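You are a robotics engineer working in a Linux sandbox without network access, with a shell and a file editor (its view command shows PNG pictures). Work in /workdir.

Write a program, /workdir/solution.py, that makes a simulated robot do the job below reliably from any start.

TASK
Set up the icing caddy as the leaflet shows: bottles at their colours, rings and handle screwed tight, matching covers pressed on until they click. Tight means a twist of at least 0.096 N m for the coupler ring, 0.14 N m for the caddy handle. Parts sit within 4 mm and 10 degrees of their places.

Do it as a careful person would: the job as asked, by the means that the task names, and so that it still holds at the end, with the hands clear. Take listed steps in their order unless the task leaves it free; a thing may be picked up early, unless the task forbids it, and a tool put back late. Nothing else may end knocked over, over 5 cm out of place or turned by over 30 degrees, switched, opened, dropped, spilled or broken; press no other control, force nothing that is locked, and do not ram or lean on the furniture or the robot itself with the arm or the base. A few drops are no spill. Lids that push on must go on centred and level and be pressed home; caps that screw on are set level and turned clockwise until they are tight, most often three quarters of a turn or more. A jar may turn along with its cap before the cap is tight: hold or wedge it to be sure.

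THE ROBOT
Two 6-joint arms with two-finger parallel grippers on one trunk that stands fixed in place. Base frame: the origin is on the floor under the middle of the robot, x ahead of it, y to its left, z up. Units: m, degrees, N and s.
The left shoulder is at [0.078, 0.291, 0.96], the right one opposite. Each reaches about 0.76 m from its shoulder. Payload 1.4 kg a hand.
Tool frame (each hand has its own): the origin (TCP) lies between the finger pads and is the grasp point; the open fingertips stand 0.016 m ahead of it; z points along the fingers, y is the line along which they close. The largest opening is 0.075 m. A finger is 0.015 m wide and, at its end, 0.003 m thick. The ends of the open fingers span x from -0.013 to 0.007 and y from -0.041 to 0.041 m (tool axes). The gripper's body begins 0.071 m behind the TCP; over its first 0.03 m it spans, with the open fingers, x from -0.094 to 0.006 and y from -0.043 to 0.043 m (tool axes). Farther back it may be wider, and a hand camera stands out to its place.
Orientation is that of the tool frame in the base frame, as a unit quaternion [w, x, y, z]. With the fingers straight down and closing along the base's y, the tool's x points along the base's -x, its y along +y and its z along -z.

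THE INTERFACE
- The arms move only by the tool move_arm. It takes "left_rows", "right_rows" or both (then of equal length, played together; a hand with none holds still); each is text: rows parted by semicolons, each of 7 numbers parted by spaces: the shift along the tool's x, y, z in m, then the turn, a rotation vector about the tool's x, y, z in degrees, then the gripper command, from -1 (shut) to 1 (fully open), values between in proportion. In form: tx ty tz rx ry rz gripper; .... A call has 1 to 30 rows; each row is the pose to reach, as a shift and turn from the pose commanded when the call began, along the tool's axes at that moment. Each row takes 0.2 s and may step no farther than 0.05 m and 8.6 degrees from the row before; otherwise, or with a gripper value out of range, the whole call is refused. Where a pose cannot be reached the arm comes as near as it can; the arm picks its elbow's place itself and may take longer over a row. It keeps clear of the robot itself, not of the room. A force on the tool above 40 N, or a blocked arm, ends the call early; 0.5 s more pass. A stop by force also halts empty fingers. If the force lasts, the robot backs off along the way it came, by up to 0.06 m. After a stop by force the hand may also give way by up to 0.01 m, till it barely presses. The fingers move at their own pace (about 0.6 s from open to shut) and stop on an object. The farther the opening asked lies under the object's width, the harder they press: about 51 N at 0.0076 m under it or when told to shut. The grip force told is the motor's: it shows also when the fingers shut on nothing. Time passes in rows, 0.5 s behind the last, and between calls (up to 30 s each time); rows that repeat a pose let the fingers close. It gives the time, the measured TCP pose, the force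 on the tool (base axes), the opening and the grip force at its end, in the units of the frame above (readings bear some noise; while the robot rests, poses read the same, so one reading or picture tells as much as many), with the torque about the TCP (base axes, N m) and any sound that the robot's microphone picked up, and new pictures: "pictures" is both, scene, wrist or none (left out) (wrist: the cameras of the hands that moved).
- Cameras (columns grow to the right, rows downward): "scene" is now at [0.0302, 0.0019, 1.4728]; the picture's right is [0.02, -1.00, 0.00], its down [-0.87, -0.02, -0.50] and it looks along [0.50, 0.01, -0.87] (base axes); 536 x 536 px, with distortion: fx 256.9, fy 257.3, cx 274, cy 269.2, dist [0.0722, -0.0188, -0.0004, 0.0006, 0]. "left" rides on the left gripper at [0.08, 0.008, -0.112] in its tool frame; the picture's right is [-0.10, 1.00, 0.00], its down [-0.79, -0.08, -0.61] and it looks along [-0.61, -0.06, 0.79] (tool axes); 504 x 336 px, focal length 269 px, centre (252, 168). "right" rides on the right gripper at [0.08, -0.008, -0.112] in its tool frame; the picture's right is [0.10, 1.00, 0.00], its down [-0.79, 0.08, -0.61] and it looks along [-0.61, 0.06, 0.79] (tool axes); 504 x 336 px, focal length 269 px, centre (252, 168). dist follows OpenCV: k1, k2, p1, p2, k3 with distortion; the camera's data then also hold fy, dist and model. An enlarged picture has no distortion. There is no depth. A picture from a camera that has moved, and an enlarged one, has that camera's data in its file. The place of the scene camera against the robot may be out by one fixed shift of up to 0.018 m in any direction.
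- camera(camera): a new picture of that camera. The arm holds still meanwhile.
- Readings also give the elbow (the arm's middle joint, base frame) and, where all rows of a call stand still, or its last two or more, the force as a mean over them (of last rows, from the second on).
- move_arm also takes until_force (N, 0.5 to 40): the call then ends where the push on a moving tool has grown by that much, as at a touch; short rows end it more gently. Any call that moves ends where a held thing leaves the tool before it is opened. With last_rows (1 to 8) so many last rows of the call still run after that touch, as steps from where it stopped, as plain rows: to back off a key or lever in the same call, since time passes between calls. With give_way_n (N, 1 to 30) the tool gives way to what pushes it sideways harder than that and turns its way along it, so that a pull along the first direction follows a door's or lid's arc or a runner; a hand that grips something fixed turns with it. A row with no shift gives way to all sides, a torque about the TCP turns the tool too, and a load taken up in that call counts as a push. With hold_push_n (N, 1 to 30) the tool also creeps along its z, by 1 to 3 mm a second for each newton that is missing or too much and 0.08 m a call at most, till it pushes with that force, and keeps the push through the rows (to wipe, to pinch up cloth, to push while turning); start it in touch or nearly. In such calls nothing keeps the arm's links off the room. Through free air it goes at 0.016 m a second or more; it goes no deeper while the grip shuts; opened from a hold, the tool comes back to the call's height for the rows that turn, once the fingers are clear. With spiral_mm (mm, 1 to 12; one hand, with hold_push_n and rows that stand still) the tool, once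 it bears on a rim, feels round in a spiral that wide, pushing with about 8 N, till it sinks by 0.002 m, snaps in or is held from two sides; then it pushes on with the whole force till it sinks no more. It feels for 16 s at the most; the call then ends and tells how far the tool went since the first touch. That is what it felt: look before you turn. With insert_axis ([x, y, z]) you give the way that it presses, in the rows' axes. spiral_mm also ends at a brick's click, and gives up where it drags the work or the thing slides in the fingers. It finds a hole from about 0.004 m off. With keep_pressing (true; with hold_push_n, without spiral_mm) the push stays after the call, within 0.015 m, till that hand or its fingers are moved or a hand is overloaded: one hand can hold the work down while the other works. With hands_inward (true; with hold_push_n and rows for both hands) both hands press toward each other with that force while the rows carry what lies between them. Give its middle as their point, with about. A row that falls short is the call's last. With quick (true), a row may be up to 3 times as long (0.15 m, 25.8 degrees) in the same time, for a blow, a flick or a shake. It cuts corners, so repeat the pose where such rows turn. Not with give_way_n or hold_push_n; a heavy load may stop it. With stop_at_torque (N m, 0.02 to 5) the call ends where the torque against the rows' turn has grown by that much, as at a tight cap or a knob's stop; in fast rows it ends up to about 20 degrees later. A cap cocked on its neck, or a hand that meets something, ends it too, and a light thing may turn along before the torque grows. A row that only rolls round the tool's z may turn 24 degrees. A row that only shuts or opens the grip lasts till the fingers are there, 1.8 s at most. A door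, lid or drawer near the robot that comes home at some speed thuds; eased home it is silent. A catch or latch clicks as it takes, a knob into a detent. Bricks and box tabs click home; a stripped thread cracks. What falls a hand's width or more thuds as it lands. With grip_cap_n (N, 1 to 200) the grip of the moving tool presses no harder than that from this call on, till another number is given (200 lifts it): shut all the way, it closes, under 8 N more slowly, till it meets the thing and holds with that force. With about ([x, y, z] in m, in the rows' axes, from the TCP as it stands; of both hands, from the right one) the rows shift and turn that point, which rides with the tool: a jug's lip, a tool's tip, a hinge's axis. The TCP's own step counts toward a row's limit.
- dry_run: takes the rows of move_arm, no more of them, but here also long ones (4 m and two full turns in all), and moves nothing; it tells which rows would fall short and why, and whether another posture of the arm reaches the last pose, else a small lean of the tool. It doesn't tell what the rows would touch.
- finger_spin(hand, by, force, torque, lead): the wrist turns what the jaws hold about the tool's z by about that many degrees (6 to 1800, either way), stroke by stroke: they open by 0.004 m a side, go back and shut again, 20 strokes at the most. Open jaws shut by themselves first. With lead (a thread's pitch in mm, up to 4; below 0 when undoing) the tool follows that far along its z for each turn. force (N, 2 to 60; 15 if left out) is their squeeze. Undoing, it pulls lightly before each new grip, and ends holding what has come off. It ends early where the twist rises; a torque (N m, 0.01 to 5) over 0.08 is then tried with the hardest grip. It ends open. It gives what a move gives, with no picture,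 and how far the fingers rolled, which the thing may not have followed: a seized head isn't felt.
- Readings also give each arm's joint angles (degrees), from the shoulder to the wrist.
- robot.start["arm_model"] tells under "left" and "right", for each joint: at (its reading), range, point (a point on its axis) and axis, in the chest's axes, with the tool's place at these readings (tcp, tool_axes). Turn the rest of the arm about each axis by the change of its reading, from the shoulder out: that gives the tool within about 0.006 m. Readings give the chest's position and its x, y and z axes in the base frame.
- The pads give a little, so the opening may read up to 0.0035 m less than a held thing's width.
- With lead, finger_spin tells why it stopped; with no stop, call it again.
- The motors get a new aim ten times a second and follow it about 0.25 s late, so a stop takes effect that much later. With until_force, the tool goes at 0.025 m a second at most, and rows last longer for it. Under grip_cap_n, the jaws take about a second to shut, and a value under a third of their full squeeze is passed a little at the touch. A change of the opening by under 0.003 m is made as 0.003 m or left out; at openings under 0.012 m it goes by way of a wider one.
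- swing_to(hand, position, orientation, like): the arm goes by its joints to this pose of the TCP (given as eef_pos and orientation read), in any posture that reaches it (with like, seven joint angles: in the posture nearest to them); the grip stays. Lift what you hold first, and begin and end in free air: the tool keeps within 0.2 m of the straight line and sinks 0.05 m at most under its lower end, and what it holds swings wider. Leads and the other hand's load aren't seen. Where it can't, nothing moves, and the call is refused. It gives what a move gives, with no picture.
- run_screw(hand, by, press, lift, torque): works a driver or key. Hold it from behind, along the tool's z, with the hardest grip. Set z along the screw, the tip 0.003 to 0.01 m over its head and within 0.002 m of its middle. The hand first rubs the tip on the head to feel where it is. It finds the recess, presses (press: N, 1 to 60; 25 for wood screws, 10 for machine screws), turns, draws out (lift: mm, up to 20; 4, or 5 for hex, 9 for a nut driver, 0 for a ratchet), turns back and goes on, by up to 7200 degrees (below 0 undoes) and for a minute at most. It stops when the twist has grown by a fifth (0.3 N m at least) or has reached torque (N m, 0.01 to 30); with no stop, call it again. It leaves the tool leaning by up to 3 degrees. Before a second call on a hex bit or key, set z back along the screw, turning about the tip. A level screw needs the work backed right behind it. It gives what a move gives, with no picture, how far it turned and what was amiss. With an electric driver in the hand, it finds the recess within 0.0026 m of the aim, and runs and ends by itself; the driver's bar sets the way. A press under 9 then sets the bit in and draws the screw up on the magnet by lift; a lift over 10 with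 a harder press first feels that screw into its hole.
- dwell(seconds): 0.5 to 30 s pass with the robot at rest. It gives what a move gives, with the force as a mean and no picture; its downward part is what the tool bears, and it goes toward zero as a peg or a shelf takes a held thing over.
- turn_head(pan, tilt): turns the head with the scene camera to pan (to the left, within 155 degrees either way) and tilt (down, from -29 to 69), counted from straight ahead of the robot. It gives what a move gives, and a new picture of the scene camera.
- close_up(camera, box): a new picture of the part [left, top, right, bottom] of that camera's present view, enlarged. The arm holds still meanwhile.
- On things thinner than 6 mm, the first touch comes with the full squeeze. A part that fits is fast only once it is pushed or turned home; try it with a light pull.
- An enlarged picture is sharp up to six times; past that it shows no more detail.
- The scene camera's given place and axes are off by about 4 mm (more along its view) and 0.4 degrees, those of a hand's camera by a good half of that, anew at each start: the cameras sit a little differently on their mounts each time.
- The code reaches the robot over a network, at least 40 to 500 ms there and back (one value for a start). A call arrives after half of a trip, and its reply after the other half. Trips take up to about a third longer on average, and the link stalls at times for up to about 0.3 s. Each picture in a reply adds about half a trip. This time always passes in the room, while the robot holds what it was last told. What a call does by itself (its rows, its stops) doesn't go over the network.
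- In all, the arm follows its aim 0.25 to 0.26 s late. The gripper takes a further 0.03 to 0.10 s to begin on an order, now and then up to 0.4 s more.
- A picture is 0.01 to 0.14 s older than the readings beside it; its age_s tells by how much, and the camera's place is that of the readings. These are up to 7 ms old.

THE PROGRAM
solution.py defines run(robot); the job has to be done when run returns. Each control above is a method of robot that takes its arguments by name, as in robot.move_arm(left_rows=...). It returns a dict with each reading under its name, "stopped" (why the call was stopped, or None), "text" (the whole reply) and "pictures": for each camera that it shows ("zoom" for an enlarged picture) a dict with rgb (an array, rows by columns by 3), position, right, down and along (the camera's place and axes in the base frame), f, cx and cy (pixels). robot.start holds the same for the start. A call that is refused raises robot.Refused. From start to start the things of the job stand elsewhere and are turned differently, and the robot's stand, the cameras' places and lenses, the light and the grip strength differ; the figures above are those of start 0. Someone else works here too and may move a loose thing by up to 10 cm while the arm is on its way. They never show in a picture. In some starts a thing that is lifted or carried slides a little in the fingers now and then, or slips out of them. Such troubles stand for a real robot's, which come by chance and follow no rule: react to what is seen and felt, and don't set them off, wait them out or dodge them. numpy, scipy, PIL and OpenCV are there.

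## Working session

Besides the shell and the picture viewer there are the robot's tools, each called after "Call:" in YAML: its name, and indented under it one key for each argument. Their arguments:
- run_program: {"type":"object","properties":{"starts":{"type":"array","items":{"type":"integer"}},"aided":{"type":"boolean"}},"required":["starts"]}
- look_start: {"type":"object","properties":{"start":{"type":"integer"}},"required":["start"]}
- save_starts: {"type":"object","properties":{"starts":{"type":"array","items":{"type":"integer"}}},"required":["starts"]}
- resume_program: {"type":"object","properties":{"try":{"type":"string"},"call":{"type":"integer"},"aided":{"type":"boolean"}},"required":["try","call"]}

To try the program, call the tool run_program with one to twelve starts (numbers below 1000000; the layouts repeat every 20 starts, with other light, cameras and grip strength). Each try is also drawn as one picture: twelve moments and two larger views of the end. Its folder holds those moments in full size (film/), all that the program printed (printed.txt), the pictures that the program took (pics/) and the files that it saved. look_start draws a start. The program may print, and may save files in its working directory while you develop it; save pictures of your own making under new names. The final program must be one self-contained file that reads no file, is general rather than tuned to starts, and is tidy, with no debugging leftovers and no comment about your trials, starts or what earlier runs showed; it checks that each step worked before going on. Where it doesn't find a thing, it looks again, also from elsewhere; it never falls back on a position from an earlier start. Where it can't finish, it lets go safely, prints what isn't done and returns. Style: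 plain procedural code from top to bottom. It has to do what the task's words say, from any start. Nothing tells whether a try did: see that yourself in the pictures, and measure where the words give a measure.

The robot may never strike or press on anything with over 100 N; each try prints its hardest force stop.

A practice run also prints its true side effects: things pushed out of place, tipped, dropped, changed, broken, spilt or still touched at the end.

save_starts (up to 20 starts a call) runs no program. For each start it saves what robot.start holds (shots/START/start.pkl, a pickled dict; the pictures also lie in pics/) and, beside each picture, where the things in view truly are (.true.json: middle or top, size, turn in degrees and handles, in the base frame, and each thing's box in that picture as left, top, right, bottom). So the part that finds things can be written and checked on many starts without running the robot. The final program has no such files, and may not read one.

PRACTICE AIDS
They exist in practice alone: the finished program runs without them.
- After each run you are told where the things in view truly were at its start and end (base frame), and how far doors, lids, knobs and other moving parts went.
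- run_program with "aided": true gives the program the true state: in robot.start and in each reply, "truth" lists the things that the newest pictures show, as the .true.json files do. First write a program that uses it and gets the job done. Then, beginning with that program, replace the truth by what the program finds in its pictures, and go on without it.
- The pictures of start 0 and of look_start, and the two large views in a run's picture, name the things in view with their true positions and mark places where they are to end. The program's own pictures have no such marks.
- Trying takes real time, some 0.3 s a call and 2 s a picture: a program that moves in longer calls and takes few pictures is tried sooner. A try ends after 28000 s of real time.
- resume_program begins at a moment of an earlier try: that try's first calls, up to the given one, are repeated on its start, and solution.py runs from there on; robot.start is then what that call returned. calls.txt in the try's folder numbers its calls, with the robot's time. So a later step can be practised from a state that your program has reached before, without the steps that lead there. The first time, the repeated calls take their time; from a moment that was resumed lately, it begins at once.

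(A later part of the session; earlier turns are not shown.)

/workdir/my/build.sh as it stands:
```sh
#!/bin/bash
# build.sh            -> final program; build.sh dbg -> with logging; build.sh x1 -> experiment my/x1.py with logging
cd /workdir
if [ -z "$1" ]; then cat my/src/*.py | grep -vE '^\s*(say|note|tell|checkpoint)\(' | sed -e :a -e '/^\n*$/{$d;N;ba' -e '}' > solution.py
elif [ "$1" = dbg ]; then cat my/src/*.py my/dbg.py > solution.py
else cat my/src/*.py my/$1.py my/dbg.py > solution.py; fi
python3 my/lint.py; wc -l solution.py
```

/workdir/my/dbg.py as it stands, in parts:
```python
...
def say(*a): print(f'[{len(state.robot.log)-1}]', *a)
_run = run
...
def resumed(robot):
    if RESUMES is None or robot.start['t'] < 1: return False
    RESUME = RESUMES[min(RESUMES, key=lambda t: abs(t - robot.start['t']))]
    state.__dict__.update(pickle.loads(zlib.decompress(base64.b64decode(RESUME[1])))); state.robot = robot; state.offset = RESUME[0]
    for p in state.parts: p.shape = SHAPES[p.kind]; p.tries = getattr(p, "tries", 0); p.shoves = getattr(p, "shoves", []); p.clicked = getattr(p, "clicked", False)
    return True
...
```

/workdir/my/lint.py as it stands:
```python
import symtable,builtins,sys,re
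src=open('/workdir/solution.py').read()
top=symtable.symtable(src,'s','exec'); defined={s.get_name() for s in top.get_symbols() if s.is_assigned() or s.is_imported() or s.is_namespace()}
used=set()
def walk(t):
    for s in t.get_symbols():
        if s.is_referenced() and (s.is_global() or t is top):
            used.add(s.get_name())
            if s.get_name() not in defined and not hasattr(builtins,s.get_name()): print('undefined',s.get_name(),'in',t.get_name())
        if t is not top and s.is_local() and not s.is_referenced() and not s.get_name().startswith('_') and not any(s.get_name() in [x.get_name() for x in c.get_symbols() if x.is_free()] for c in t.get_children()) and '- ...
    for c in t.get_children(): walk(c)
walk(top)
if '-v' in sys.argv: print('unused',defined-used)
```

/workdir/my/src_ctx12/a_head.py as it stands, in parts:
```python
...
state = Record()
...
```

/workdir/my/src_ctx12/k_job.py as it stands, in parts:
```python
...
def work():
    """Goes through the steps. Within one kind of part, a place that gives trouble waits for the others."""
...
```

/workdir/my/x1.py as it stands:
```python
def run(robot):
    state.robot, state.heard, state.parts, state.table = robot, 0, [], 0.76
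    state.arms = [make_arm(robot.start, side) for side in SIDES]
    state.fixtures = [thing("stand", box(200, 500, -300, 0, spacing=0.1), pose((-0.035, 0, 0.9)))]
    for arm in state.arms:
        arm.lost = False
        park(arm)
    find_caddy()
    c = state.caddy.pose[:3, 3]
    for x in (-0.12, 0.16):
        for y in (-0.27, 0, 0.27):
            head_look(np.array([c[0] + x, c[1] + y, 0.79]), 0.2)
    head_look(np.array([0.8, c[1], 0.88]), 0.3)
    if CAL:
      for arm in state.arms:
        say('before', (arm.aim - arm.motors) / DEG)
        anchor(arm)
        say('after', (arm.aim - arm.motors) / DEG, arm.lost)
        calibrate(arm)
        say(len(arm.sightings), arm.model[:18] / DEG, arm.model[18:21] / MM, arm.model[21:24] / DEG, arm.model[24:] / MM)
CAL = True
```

Call:
run_program:
  starts: [61,62,63,64,65,68,69,72,74,76,77,355]
  aided: false

```text
start 61: the program ran to its end; ended at 3082 s after 1466 calls; force stops 0; side effects: none; picture: runs/038_start61/film.png
truly, at the start (base frame, m): red icing bottle middle [0.425, 0.18, 0.821], turned -90.0 degrees; icing tip middle [0.36, -0.034, 0.773], turned -61.0 degrees; yellow icing bottle middle [0.685, 0.203, 0.802], turned -10.0 degrees; icing tip middle [0.437, -0.245, 0.785], turned 68.0 degrees; green icing bottle middle [0.53, 0.18, 0.821], turned -90.0 degrees; icing tip middle [0.662, -0.021, 0.764], turned -93.0 degrees; blue icing bottle middle [0.425, 0.26, 0.821], turned -90.0 degrees; icing tip middle [0.36, -0.208, 0.773], turned -161.0 degrees; coupler ring middle [0.485, -0.1, 0.774], turned -90.0 degrees; red tip cover middle [0.555, -0.22, 0.786], turned -90.0 degrees; coupler ring middle [0.501, -0.16, 0.774], turned 54.0 degrees; yellow tip cover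 middle [0.619, -0.127, 0.781], turned 0.0 degrees; coupler ring middle [0.485, -0.22, 0.774], turned -90.0 degrees; green tip cover middle [0.555, -0.28, 0.786], turned -90.0 degrees; coupler ring middle [0.485, -0.28, 0.774], turned -90.0 degrees; blue tip cover middle [0.607, -0.196, 0.781], turned 57.0 degrees
truly, at the end (base frame, m): red icing bottle middle [0.516, 0.071, 0.829], turned -91.0 degrees; icing tip middle [0.516, -0.013, 0.893], turned -80.0 degrees; yellow icing bottle middle [0.516, -0.012, 0.829], turned -3.0 degrees; green icing bottle middle [0.432, 0.072, 0.829], turned 178.0 degrees; blue icing bottle middle [0.432, -0.012, 0.829], turned 178.0 degrees; tip brush middle [0.406, 0.03, 0.828], turned -90.0 degrees; coupler ring middle [0.432, 0.072, 0.87], turned -32.0 degrees; red tip cover middle [0.516, 0.071, 0.899], turned -60.0 degrees; coupler ring middle [0.432, -0.012, 0.87], turned 118.0 degrees; yellow tip cover middle [0.516, -0.013, 0.899], turned -92.0 degrees; coupler ring middle [0.516, -0.012, 0.87], turned -33.0 degrees; green tip cover middle [0.432, 0.072, 0.899], turned -45.0 degrees; coupler ring middle [0.516, 0.071, 0.87], turned -2.0 degrees; blue tip cover middle [0.431, -0.013, 0.899], turned -75.0 degrees; caddy handle middle [0.474, 0.03, 0.88], turned -121.0 degrees
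Done.
real time 7321 robot 6718 calls 1467 sim 3082.1

start 62: the program ran to its end; ended at 3146 s after 1503 calls; force stops 0; side effects: none; picture: runs/038_start62/film.png
truly, at the start (base frame, m): red icing bottle middle [0.425, 0.23, 0.821], turned -90.0 degrees; icing tip middle [0.343, 0.246, 0.764], turned 103.0 degrees; yellow icing bottle middle [0.53, 0.31, 0.821], turned -90.0 degrees; icing tip middle [0.365, -0.159, 0.773], turned -152.0 degrees; green icing bottle middle [0.53, 0.23, 0.821], turned -90.0 degrees; icing tip middle [0.414, -0.091, 0.785], turned -90.0 degrees; blue icing bottle middle [0.425, 0.31, 0.821], turned -90.0 degrees; icing tip middle [0.32, -0.129, 0.773], turned -87.0 degrees; coupler ring middle [0.485, -0.05, 0.774], turned -90.0 degrees; red tip cover middle [0.555, -0.17, 0.786], turned -90.0 degrees; coupler ring middle [0.485, -0.11, 0.774], turned -90.0 degrees; yellow tip cover middle [0.596, -0.048, 0.781], turned 127.0 degrees; coupler ring middle [0.485, -0.17, 0.774], turned -90.0 degrees; green tip cover middle [0.657, -0.176, 0.769], turned 75.0 degrees; coupler ring middle [0.485, -0.23, 0.774], turned -90.0 degrees; blue tip cover middle [0.642, -0.142, 0.769], turned 97.0 degrees
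truly, at the end (base frame, m): red icing bottle middle [0.516, 0.121, 0.829], turned -90.0 degrees; icing tip middle [0.433, 0.122, 0.893], turned -108.0 degrees; yellow icing bottle middle [0.516, 0.037, 0.829], turned -92.0 degrees; green icing bottle middle [0.432, 0.122, 0.829], turned 178.0 degrees; icing tip middle [0.517, 0.037, 0.893], turned -77.0 degrees; blue icing bottle middle [0.433, 0.038, 0.829], turned 178.0 degrees; tip brush middle [0.406, 0.08, 0.828], turned -120.0 degrees; coupler ring middle [0.516, 0.121, 0.87], turned -91.0 degrees; red tip cover middle [0.516, 0.121, 0.899], turned -59.0 degrees; coupler ring middle [0.516, 0.037, 0.87], turned -75.0 degrees; yellow tip cover middle [0.517, 0.037, 0.899], turned 151.0 degrees; coupler ring middle [0.432, 0.122, 0.87], turned -76.0 degrees; green tip cover middle [0.433, 0.122, 0.899], turned 68.0 degrees; coupler ring middle [0.433, 0.038, 0.87], turned -17.0 degrees; blue tip cover middle [0.433, 0.038, 0.899], turned 135.0 degrees; caddy handle middle [0.474, 0.08, 0.88], turned 150.0 degrees
Done.
real time 7247 robot 6703 calls 1504 sim 3146.0

start 63: the program ran to its end; ended at 3244 s after 1441 calls; force stops 0; side effects: none; picture: runs/038_start63/film.png
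truly, at the start (base frame, m): red icing bottle middle [0.425, 0.13, 0.821], turned -90.0 degrees; icing tip middle [0.415, -0.15, 0.785], turned -90.0 degrees; yellow icing bottle middle [0.731, 0.248, 0.774], turned 153.0 degrees; icing tip middle [0.392, -0.282, 0.785], turned 8.0 degrees; green icing bottle middle [0.67, 0.073, 0.796], turned 77.0 degrees; icing tip middle [0.343, -0.263, 0.773], turned 157.0 degrees; blue icing bottle middle [0.425, 0.21, 0.821], turned -90.0 degrees; icing tip middle [0.324, -0.196, 0.773], turned 178.0 degrees; coupler ring middle [0.485, -0.15, 0.774], turned -90.0 degrees; red tip cover middle [0.575, -0.272, 0.781], turned 92.0 degrees; coupler ring middle [0.501, -0.207, 0.774], turned -24.0 degrees; yellow tip cover middle [0.663, -0.096, 0.77], turned -53.0 degrees; coupler ring middle [0.46, -0.268, 0.774], turned -17.0 degrees; green tip cover middle [0.555, -0.33, 0.786], turned -90.0 degrees; coupler ring middle [0.485, -0.33, 0.774], turned -90.0 degrees; blue tip cover middle [0.6, -0.191, 0.781], turned -78.0 degrees
truly, at the end (base frame, m): red icing bottle middle [0.515, 0.021, 0.829], turned -91.0 degrees; icing tip middle [0.432, -0.062, 0.893], turned -77.0 degrees; yellow icing bottle middle [0.515, -0.063, 0.829], turned 88.0 degrees; green icing bottle middle [0.431, 0.021, 0.829], turned -1.0 degrees; blue icing bottle middle [0.432, -0.062, 0.829], turned 177.0 degrees; icing tip middle [0.515, 0.021, 0.893], turned -157.0 degrees; tip brush middle [0.406, -0.021, 0.828], turned -105.0 degrees; coupler ring middle [0.515, -0.063, 0.87], turned -47.0 degrees; red tip cover middle [0.515, 0.021, 0.899], turned -150.0 degrees; coupler ring middle [0.432, -0.062, 0.87], turned 26.0 degrees; yellow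 tip cover middle [0.516, -0.062, 0.899], turned 161.0 degrees; coupler ring middle [0.515, 0.021, 0.87], turned 57.0 degrees; green tip cover middle [0.432, 0.021, 0.899], turned -44.0 degrees; coupler ring middle [0.431, 0.021, 0.87], turned -1.0 degrees; blue tip cover middle [0.432, -0.062, 0.899], turned -67.0 degrees; caddy handle middle [0.474, -0.02, 0.88], turned -90.0 degrees
Done.
real time 7406 robot 6852 calls 1442 sim 3244.2

start 64: the program ran to its end; ended at 2955 s after 1450 calls; force stops 0; side effects: none; picture: runs/038_start64/film.png
truly, at the start (base frame, m): red icing bottle middle [0.425, 0.13, 0.821], turned -90.0 degrees; icing tip middle [0.385, -0.157, 0.785], turned -63.0 degrees; yellow icing bottle middle [0.53, 0.21, 0.821], turned -90.0 degrees; icing tip middle [0.327, -0.208, 0.773], turned -45.0 degrees; green icing bottle middle [0.642, 0.124, 0.809], turned 95.0 degrees; icing tip middle [0.336, -0.264, 0.773], turned -152.0 degrees; blue icing bottle middle [0.425, 0.21, 0.821], turned -90.0 degrees; icing tip middle [0.429, -0.269, 0.785], turned 157.0 degrees; coupler ring middle [0.485, -0.15, 0.774], turned -90.0 degrees; red tip cover middle [0.59, -0.276, 0.781], turned 112.0 degrees; coupler ring middle [0.485, -0.21, 0.774], turned -90.0 degrees; yellow tip cover middle [0.643, -0.133, 0.769], turned -155.0 degrees; coupler ring middle [0.485, -0.27, 0.774], turned -90.0 degrees; green tip cover middle [0.555, -0.33, 0.786], turned -90.0 degrees; coupler ring middle [0.485, -0.33, 0.774], turned -90.0 degrees; blue tip cover middle [0.577, -0.18, 0.781], turned 132.0 degrees
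truly, at the end (base frame, m): red icing bottle middle [0.516, 0.021, 0.829], turned -91.0 degrees; icing tip middle [0.432, 0.02, 0.893], turned -75.0 degrees; yellow icing bottle middle [0.516, -0.062, 0.829], turned -92.0 degrees; green icing bottle middle [0.432, 0.021, 0.829], turned -1.0 degrees; blue icing bottle middle [0.432, -0.063, 0.829], turned 179.0 degrees; tip brush middle [0.406, -0.02, 0.828], turned -135.0 degrees; coupler ring middle [0.432, 0.021, 0.87], turned -16.0 degrees; red tip cover middle [0.516, 0.021, 0.899], turned 175.0 degrees; coupler ring middle [0.516, -0.062, 0.87], turned -33.0 degrees; yellow tip cover middle [0.516, -0.062, 0.899], turned 151.0 degrees; coupler ring middle [0.432, -0.063, 0.87], turned -44.0 degrees; green tip cover middle [0.432, 0.02, 0.899], turned -45.0 degrees; coupler ring middle [0.516, 0.021, 0.87], turned -2.0 degrees; blue tip cover middle [0.431, -0.063, 0.899], turned -149.0 degrees; caddy handle middle [0.474, -0.021, 0.88], turned 144.0 degrees
Done.
real time 6787 robot 6240 calls 1451 sim 2955.4

start 65: the program ran to its end; ended at 2950 s after 1484 calls; force stops 0; side effects: none; picture: runs/038_start65/film.png
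truly, at the start (base frame, m): red icing bottle middle [0.425, 0.08, 0.821], turned -90.0 degrees; icing tip middle [0.352, -0.187, 0.773], turned -44.0 degrees; yellow icing bottle middle [0.53, 0.16, 0.821], turned -90.0 degrees; icing tip middle [0.359, -0.351, 0.773], turned 25.0 degrees; green icing bottle middle [0.53, 0.08, 0.821], turned -90.0 degrees; icing tip middle [0.567, -0.266, 0.785], turned -90.0 degrees; blue icing bottle middle [0.354, 0.141, 0.809], turned 86.0 degrees; icing tip middle [0.341, -0.266, 0.773], turned 103.0 degrees; coupler ring middle [0.485, -0.2, 0.774], turned -90.0 degrees; red tip cover middle [0.603, -0.351, 0.781], turned -67.0 degrees; coupler ring middle [0.469, -0.264, 0.774], turned -25.0 degrees; yellow tip cover middle [0.599, -0.12, 0.781], turned 5.0 degrees; coupler ring middle [0.485, -0.32, 0.774], turned -90.0 degrees; green tip cover middle [0.555, -0.38, 0.786], turned -90.0 degrees; coupler ring middle [0.485, -0.38, 0.774], turned -90.0 degrees; blue tip cover middle [0.673, -0.259, 0.77], turned 38.0 degrees
truly, at the end (base frame, m): red icing bottle middle [0.515, -0.03, 0.829], turned -91.0 degrees; icing tip middle [0.515, -0.114, 0.893], turned -42.0 degrees; yellow icing bottle middle [0.515, -0.114, 0.829], turned -2.0 degrees; green icing bottle middle [0.431, -0.03, 0.829], turned 179.0 degrees; icing tip middle [0.432, -0.113, 0.893], turned -59.0 degrees; blue icing bottle middle [0.431, -0.113, 0.829], turned 88.0 degrees; tip brush middle [0.406, -0.071, 0.828], turned -135.0 degrees; coupler ring middle [0.515, -0.114, 0.87], turned -31.0 degrees; red tip cover middle [0.516, -0.03, 0.899], turned -149.0 degrees; coupler ring middle [0.515, -0.03, 0.87], turned 32.0 degrees; yellow tip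 cover middle [0.515, -0.114, 0.899], turned -75.0 degrees; coupler ring middle [0.431, -0.03, 0.87], turned -16.0 degrees; green tip cover middle [0.432, -0.029, 0.899], turned -45.0 degrees; coupler ring middle [0.431, -0.113, 0.87], turned -2.0 degrees; blue tip cover middle [0.432, -0.113, 0.899], turned -73.0 degrees; caddy handle middle [0.474, -0.071, 0.88], turned -177.0 degrees
Done.
real time 6748 robot 6191 calls 1485 sim 2950.5

start 68: the program ran to its end; ended at 3146 s after 1382 calls; force stops 0; side effects: none; picture: runs/038_start68/film.png
truly, at the start (base frame, m): red icing bottle middle [0.425, 0.13, 0.821], turned -90.0 degrees; icing tip middle [0.355, -0.081, 0.773], turned 69.0 degrees; yellow icing bottle middle [0.53, 0.21, 0.821], turned -90.0 degrees; icing tip middle [0.414, -0.264, 0.785], turned 105.0 degrees; green icing bottle middle [0.693, 0.113, 0.798], turned 174.0 degrees; icing tip middle [0.315, -0.265, 0.773], turned -27.0 degrees; blue icing bottle middle [0.425, 0.21, 0.821], turned -90.0 degrees; icing tip middle [0.415, -0.33, 0.785], turned -90.0 degrees; tip brush middle [0.53, 0.28, 0.82], turned -90.0 degrees; coupler ring middle [0.485, -0.15, 0.774], turned -90.0 degrees; red tip cover middle [0.604, -0.251, 0.781], turned 0.0 degrees; coupler ring middle [0.485, -0.21, 0.774], turned -90.0 degrees; yellow tip cover middle [0.555, -0.15, 0.786], turned -90.0 degrees; coupler ring middle [0.485, -0.27, 0.774], turned -90.0 degrees; green tip cover middle [0.649, -0.304, 0.769], turned -1.0 degrees; coupler ring middle [0.485, -0.33, 0.774], turned -90.0 degrees
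truly, at the end (base frame, m): red icing bottle middle [0.516, 0.022, 0.829], turned -92.0 degrees; yellow icing bottle middle [0.516, -0.063, 0.829], turned -91.0 degrees; green icing bottle middle [0.432, 0.022, 0.829], turned 88.0 degrees; blue icing bottle middle [0.432, -0.063, 0.829], turned 179.0 degrees; tip brush middle [0.407, -0.02, 0.828], turned -135.0 degrees; coupler ring middle [0.516, 0.022, 0.87], turned -61.0 degrees; red tip cover middle [0.516, 0.023, 0.899], turned 166.0 degrees; coupler ring middle [0.516, -0.063, 0.87], turned -31.0 degrees; yellow tip cover middle [0.516, -0.063, 0.899], turned -75.0 degrees; coupler ring middle [0.432, 0.022, 0.87], turned -3.0 degrees; green tip cover middle [0.432, 0.023, 0.899], turned 149.0 degrees; coupler ring middle [0.432, -0.063, 0.87], turned -15.0 degrees; blue tip cover middle [0.431, -0.063, 0.899], turned -75.0 degrees; caddy handle middle [0.474, -0.02, 0.88], turned 136.0 degrees
Done.
real time 7198 robot 6682 calls 1383 sim 3146.3

start 69: the program ran to its end; ended at 2979 s after 1454 calls; force stops 0; side effects: none; picture: runs/038_start69/film.png
truly, at the start (base frame, m): red icing bottle middle [0.354, 0.109, 0.809], turned -94.0 degrees; icing tip middle [0.387, -0.146, 0.785], turned 1.0 degrees; yellow icing bottle middle [0.53, 0.21, 0.821], turned -90.0 degrees; icing tip middle [0.359, -0.251, 0.773], turned -129.0 degrees; green icing bottle middle [0.53, 0.13, 0.821], turned -90.0 degrees; icing tip middle [0.59, -0.139, 0.785], turned 5.0 degrees; blue icing bottle middle [0.355, 0.184, 0.809], turned -8.0 degrees; icing tip middle [0.386, -0.19, 0.785], turned 120.0 degrees; coupler ring middle [0.485, -0.15, 0.774], turned -90.0 degrees; red tip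 cover middle [0.68, -0.223, 0.769], turned -146.0 degrees; coupler ring middle [0.485, -0.21, 0.774], turned -90.0 degrees; yellow tip cover middle [0.644, -0.142, 0.769], turned 18.0 degrees; coupler ring middle [0.485, -0.27, 0.774], turned -90.0 degrees; green tip cover middle [0.562, -0.306, 0.781], turned -94.0 degrees; coupler ring middle [0.485, -0.33, 0.774], turned -90.0 degrees; blue tip cover middle [0.567, -0.22, 0.781], turned 108.0 degrees
truly, at the end (base frame, m): red icing bottle middle [0.515, 0.021, 0.829], turned 180.0 degrees; icing tip middle [0.516, -0.062, 0.893], turned 37.0 degrees; yellow icing bottle middle [0.515, -0.063, 0.829], turned -90.0 degrees; green icing bottle middle [0.431, 0.021, 0.829], turned 180.0 degrees; blue icing bottle middle [0.431, -0.062, 0.829], turned 0.0 degrees; icing tip middle [0.515, 0.021, 0.893], turned 161.0 degrees; tip brush middle [0.406, -0.02, 0.828], turned -135.0 degrees; coupler ring middle [0.431, 0.021, 0.87], turned -15.0 degrees; red tip cover middle [0.515, 0.021, 0.899], turned 121.0 degrees; coupler ring middle [0.431, -0.062, 0.87], turned -29.0 degrees; yellow tip cover middle [0.516, -0.062, 0.899], turned 148.0 degrees; coupler ring middle [0.515, -0.063, 0.87], turned -15.0 degrees; green tip cover middle [0.431, 0.022, 0.899], turned -119.0 degrees; coupler ring middle [0.515, 0.021, 0.87], turned -26.0 degrees; blue tip cover middle [0.431, -0.061, 0.899], turned -134.0 degrees; caddy handle middle [0.474, -0.02, 0.88], turned 119.0 degrees
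Done.
real time 6686 robot 6128 calls 1455 sim 2979.1

start 72: the program ran to its end; ended at 5598 s after 1976 calls; force stops 0; side effects: icing tip green on the floor; picture: runs/038_start72/film.png
truly, at the start (base frame, m): red icing bottle middle [0.425, 0.13, 0.821], turned -90.0 degrees; icing tip middle [0.415, -0.15, 0.785], turned -90.0 degrees; yellow icing bottle middle [0.677, 0.173, 0.782], turned -162.0 degrees; icing tip middle [0.611, -0.231, 0.785], turned 83.0 degrees; green icing bottle middle [0.53, 0.13, 0.821], turned -90.0 degrees; icing tip middle [0.319, -0.307, 0.773], turned -29.0 degrees; blue icing bottle middle [0.425, 0.21, 0.821], turned -90.0 degrees; icing tip middle [0.323, -0.245, 0.773], turned -104.0 degrees; coupler ring middle [0.485, -0.15, 0.774], turned -90.0 degrees; red tip cover middle [0.534, -0.272, 0.781], turned 100.0 degrees; coupler ring middle [0.485, -0.21, 0.774], turned -90.0 degrees; yellow tip cover middle [0.711, -0.218, 0.77], turned -19.0 degrees; coupler ring middle [0.485, -0.27, 0.774], turned -90.0 degrees; green tip cover middle [0.555, -0.33, 0.786], turned -90.0 degrees; coupler ring middle [0.485, -0.33, 0.774], turned -90.0 degrees; blue tip cover middle [0.555, -0.21, 0.786], turned -90.0 degrees
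truly, at the end (base frame, m): red icing bottle middle [0.516, 0.023, 0.829], turned -90.0 degrees; icing tip middle [0.432, 0.021, 0.893], turned -74.0 degrees; yellow icing bottle middle [0.516, -0.063, 0.829], turned -180.0 degrees; icing tip middle [0.517, 0.023, 0.893], turned 98.0 degrees; green icing bottle middle [0.432, 0.021, 0.829], turned -180.0 degrees; blue icing bottle middle [0.433, -0.061, 0.829], turned -90.0 degrees; icing tip middle [0.517, -0.063, 0.893], turned -110.0 degrees; tip brush middle [0.407, -0.02, 0.828], turned 15.0 degrees; coupler ring middle [0.485, -0.15, 0.774], turned -90.0 degrees; red tip cover middle [0.534, -0.272, 0.782], turned -157.0 degrees; coupler ring middle [0.485, -0.21, 0.774], turned -90.0 degrees; yellow tip cover middle [0.711, -0.218, 0.77], turned -19.0 degrees; coupler ring middle [0.485, -0.27, 0.774], turned -90.0 degrees; green tip cover middle [0.555, -0.33, 0.786], turned -90.0 degrees; coupler ring middle [0.485, -0.33, 0.774], turned -90.0 degrees; blue tip cover middle [0.555, -0.21, 0.786], turned -90.0 degrees
Not done: tip at blue, ring at red, ring at yellow, ring at green, ring at blue, cover at red, cover at yellow, cover at green, cover at blue, handle
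real time 7630 robot 6032 calls 1977 sim 5597.9

start 74: the program ran to its end; ended at 3386 s after 1310 calls; force stops 0; side effects: none; picture: runs/038_start74/film.png
truly, at the start (base frame, m): red icing bottle middle [0.293, 0.047, 0.774], turned 104.0 degrees; icing tip middle [0.398, -0.227, 0.785], turned -160.0 degrees; yellow icing bottle middle [0.53, 0.16, 0.821], turned -90.0 degrees; icing tip middle [0.618, -0.256, 0.785], turned -168.0 degrees; green icing bottle middle [0.53, 0.08, 0.821], turned -90.0 degrees; icing tip middle [0.57, -0.324, 0.785], turned -103.0 degrees; blue icing bottle middle [0.283, 0.14, 0.78], turned 90.0 degrees; icing tip middle [0.319, -0.308, 0.773], turned 161.0 degrees; tip brush middle [0.53, 0.23, 0.82], turned -90.0 degrees; coupler ring middle [0.485, -0.2, 0.774], turned -90.0 degrees; red tip cover middle [0.696, -0.26, 0.769], turned 45.0 degrees; coupler ring middle [0.485, -0.26, 0.774], turned -90.0 degrees; yellow tip cover middle [0.604, -0.145, 0.781], turned -55.0 degrees; coupler ring middle [0.485, -0.32, 0.774], turned -90.0 degrees; green tip cover middle [0.555, -0.38, 0.786], turned -90.0 degrees; coupler ring middle [0.485, -0.38, 0.774], turned -90.0 degrees
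truly, at the end (base frame, m): red icing bottle middle [0.517, -0.029, 0.829], turned -90.0 degrees; icing tip middle [0.398, -0.227, 0.785], turned -160.0 degrees; yellow icing bottle middle [0.516, -0.111, 0.829], turned 0.0 degrees; icing tip middle [0.618, -0.256, 0.785], turned -168.0 degrees; green icing bottle middle [0.433, -0.028, 0.829], turned -180.0 degrees; icing tip middle [0.57, -0.324, 0.785], turned -103.0 degrees; blue icing bottle middle [0.283, 0.138, 0.78], turned 90.0 degrees; icing tip middle [0.316, -0.345, 0.773], turned 165.0 degrees; tip brush middle [0.407, -0.07, 0.828], turned -106.0 degrees; coupler ring middle [0.485, -0.2, 0.774], turned -90.0 degrees; red tip cover middle [0.696, -0.26, 0.769], turned 45.0 degrees; coupler ring middle [0.485, -0.26, 0.774], turned -90.0 degrees; yellow tip cover middle [0.603, -0.145, 0.781], turned -55.0 degrees; coupler ring middle [0.485, -0.32, 0.774], turned -90.0 degrees; green tip cover middle [0.555, -0.38, 0.786], turned -90.0 degrees; coupler ring middle [0.485, -0.38, 0.774], turned -90.0 degrees
Not done: bottle at blue, tip at red, tip at yellow, tip at green, tip at blue, ring at red, ring at yellow, ring at green, ring at blue, cover at red, cover at yellow, cover at green, cover at blue, handle
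real time 4207 robot 3475 calls 1311 sim 3385.9

start 76: the program ran to its end; ended at 3067 s after 1427 calls; force stops 0; side effects: none; picture: runs/038_start76/film.png
truly, at the start (base frame, m): red icing bottle middle [0.292, 0.124, 0.774], turned 87.0 degrees; icing tip middle [0.425, -0.176, 0.785], turned 11.0 degrees; yellow icing bottle middle [0.53, 0.21, 0.821], turned -90.0 degrees; icing tip middle [0.611, -0.158, 0.785], turned -54.0 degrees; green icing bottle middle [0.53, 0.13, 0.821], turned -90.0 degrees; icing tip middle [0.32, -0.305, 0.773], turned 101.0 degrees; blue icing bottle middle [0.271, 0.199, 0.774], turned -10.0 degrees; icing tip middle [0.415, -0.33, 0.785], turned -90.0 degrees; tip brush middle [0.53, 0.28, 0.82], turned -90.0 degrees; coupler ring middle [0.485, -0.15, 0.774], turned -90.0 degrees; red tip cover middle [0.541, -0.258, 0.781], turned 86.0 degrees; coupler ring middle [0.485, -0.21, 0.774], turned -90.0 degrees; yellow tip cover middle [0.594, -0.103, 0.781], turned -139.0 degrees; coupler ring middle [0.47, -0.272, 0.774], turned 76.0 degrees; green tip cover middle [0.608, -0.308, 0.781], turned 0.0 degrees; coupler ring middle [0.485, -0.33, 0.774], turned -90.0 degrees
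truly, at the end (base frame, m): red icing bottle middle [0.516, 0.021, 0.829], turned -91.0 degrees; yellow icing bottle middle [0.515, -0.062, 0.829], turned -91.0 degrees; icing tip middle [0.431, -0.063, 0.893], turned -52.0 degrees; green icing bottle middle [0.433, 0.022, 0.829], turned 177.0 degrees; blue icing bottle middle [0.431, -0.063, 0.829], turned 89.0 degrees; tip brush middle [0.406, -0.02, 0.828], turned -134.0 degrees; coupler ring middle [0.515, -0.062, 0.87], turned -45.0 degrees; red tip cover middle [0.515, 0.021, 0.899], turned -151.0 degrees; coupler ring middle [0.433, 0.022, 0.87], turned -30.0 degrees; yellow tip cover middle [0.514, -0.061, 0.899], turned 150.0 degrees; coupler ring middle [0.516, 0.021, 0.87], turned 149.0 degrees; green tip cover middle [0.433, 0.022, 0.899], turned 150.0 degrees; coupler ring middle [0.431, -0.063, 0.87], turned -1.0 degrees; blue tip cover middle [0.431, -0.063, 0.899], turned -76.0 degrees; caddy handle middle [0.474, -0.021, 0.88], turned 142.0 degrees
Done.
real time 7262 robot 6727 calls 1428 sim 3066.7

start 77: the program ran to its end; ended at 3014 s after 1372 calls; force stops 0; side effects: none; picture: runs/038_start77/film.png
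truly, at the start (base frame, m): red icing bottle middle [0.425, 0.23, 0.821], turned -90.0 degrees; icing tip middle [0.35, 0.148, 0.773], turned -29.0 degrees; yellow icing bottle middle [0.645, 0.293, 0.809], turned 102.0 degrees; icing tip middle [0.333, -0.149, 0.773], turned 98.0 degrees; green icing bottle middle [0.6, 0.159, 0.821], turned 0.0 degrees; icing tip middle [0.556, -0.04, 0.785], turned -4.0 degrees; blue icing bottle middle [0.425, 0.31, 0.821], turned -90.0 degrees; icing tip middle [0.618, -0.209, 0.785], turned -21.0 degrees; coupler ring middle [0.485, -0.05, 0.774], turned -90.0 degrees; red tip cover middle [0.544, -0.178, 0.781], turned -84.0 degrees; coupler ring middle [0.485, -0.11, 0.774], turned -90.0 degrees; yellow tip cover middle [0.699, -0.037, 0.769], turned -177.0 degrees; coupler ring middle [0.485, -0.17, 0.774], turned -90.0 degrees; green tip cover middle [0.555, -0.23, 0.786], turned -90.0 degrees; coupler ring middle [0.485, -0.23, 0.774], turned -90.0 degrees; blue tip cover middle [0.543, -0.094, 0.781], turned 119.0 degrees
truly, at the end (base frame, m): red icing bottle middle [0.516, 0.121, 0.829], turned -92.0 degrees; icing tip middle [0.515, 0.038, 0.893], turned -56.0 degrees; yellow icing bottle middle [0.516, 0.038, 0.829], turned 88.0 degrees; green icing bottle middle [0.432, 0.121, 0.829], turned -92.0 degrees; icing tip middle [0.431, 0.122, 0.893], turned 21.0 degrees; blue icing bottle middle [0.432, 0.038, 0.829], turned -92.0 degrees; icing tip middle [0.432, 0.038, 0.893], turned 18.0 degrees; tip brush middle [0.406, 0.08, 0.828], turned -150.0 degrees; coupler ring middle [0.432, 0.038, 0.87], turned -92.0 degrees; red tip cover middle [0.516, 0.121, 0.899], turned -131.0 degrees; coupler ring middle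 [0.432, 0.121, 0.87], turned -77.0 degrees; yellow tip cover middle [0.515, 0.038, 0.899], turned -88.0 degrees; coupler ring middle [0.516, 0.038, 0.87], turned -62.0 degrees; green tip cover middle [0.431, 0.122, 0.899], turned -60.0 degrees; coupler ring middle [0.516, 0.121, 0.87], turned -62.0 degrees; blue tip cover middle [0.432, 0.038, 0.899], turned -149.0 degrees
Done.
real time 6974 robot 6430 calls 1373 sim 3013.8

start 355: the program ran to its end; ended at 3406 s after 1503 calls; force stops 0; side effects: none; picture: runs/038_start355/film.png
truly, at the start (base frame, m): red icing bottle middle [0.425, 0.13, 0.821], turned -90.0 degrees; icing tip middle [0.355, -0.067, 0.773], turned -166.0 degrees; yellow icing bottle middle [0.53, 0.21, 0.821], turned -90.0 degrees; icing tip middle [0.653, -0.065, 0.773], turned -50.0 degrees; green icing bottle middle [0.53, 0.13, 0.821], turned -90.0 degrees; icing tip middle [0.382, -0.228, 0.785], turned -43.0 degrees; blue icing bottle middle [0.425, 0.21, 0.821], turned -90.0 degrees; icing tip middle [0.607, -0.196, 0.785], turned 121.0 degrees; coupler ring middle [0.485, -0.15, 0.774], turned -90.0 degrees; red tip cover middle [0.78, -0.277, 0.77], turned 167.0 degrees; coupler ring middle [0.485, -0.21, 0.774], turned -90.0 degrees; yellow tip cover middle [0.555, -0.15, 0.786], turned -90.0 degrees; coupler ring middle [0.485, -0.27, 0.774], turned -90.0 degrees; green tip cover middle [0.558, -0.292, 0.781], turned 166.0 degrees; coupler ring middle [0.485, -0.33, 0.774], turned -90.0 degrees; blue tip cover middle [0.535, -0.235, 0.781], turned -104.0 degrees
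truly, at the end (base frame, m): red icing bottle middle [0.517, 0.022, 0.829], turned -91.0 degrees; icing tip middle [0.516, 0.022, 0.893], turned -150.0 degrees; yellow icing bottle middle [0.516, -0.062, 0.829], turned -92.0 degrees; green icing bottle middle [0.432, 0.023, 0.829], turned 177.0 degrees; icing tip middle [0.516, -0.063, 0.893], turned -38.0 degrees; blue icing bottle middle [0.432, -0.062, 0.829], turned 177.0 degrees; icing tip middle [0.432, 0.022, 0.893], turned 148.0 degrees; tip brush middle [0.406, -0.019, 0.828], turned -134.0 degrees; coupler ring middle [0.517, 0.022, 0.87], turned -61.0 degrees; red tip cover middle [0.516, 0.022, 0.899], turned 150.0 degrees; coupler ring middle [0.516, -0.062, 0.87], turned -52.0 degrees; yellow tip cover middle [0.516, -0.063, 0.899], turned -75.0 degrees; coupler ring middle [0.432, 0.023, 0.87], turned -2.0 degrees; green tip cover middle [0.432, 0.022, 0.899], turned 80.0 degrees; coupler ring middle [0.432, -0.062, 0.87], turned -16.0 degrees; blue tip cover middle [0.433, -0.061, 0.899], turned -102.0 degrees
Done.
real time 7351 robot 6750 calls 1504 sim 3405.7
```

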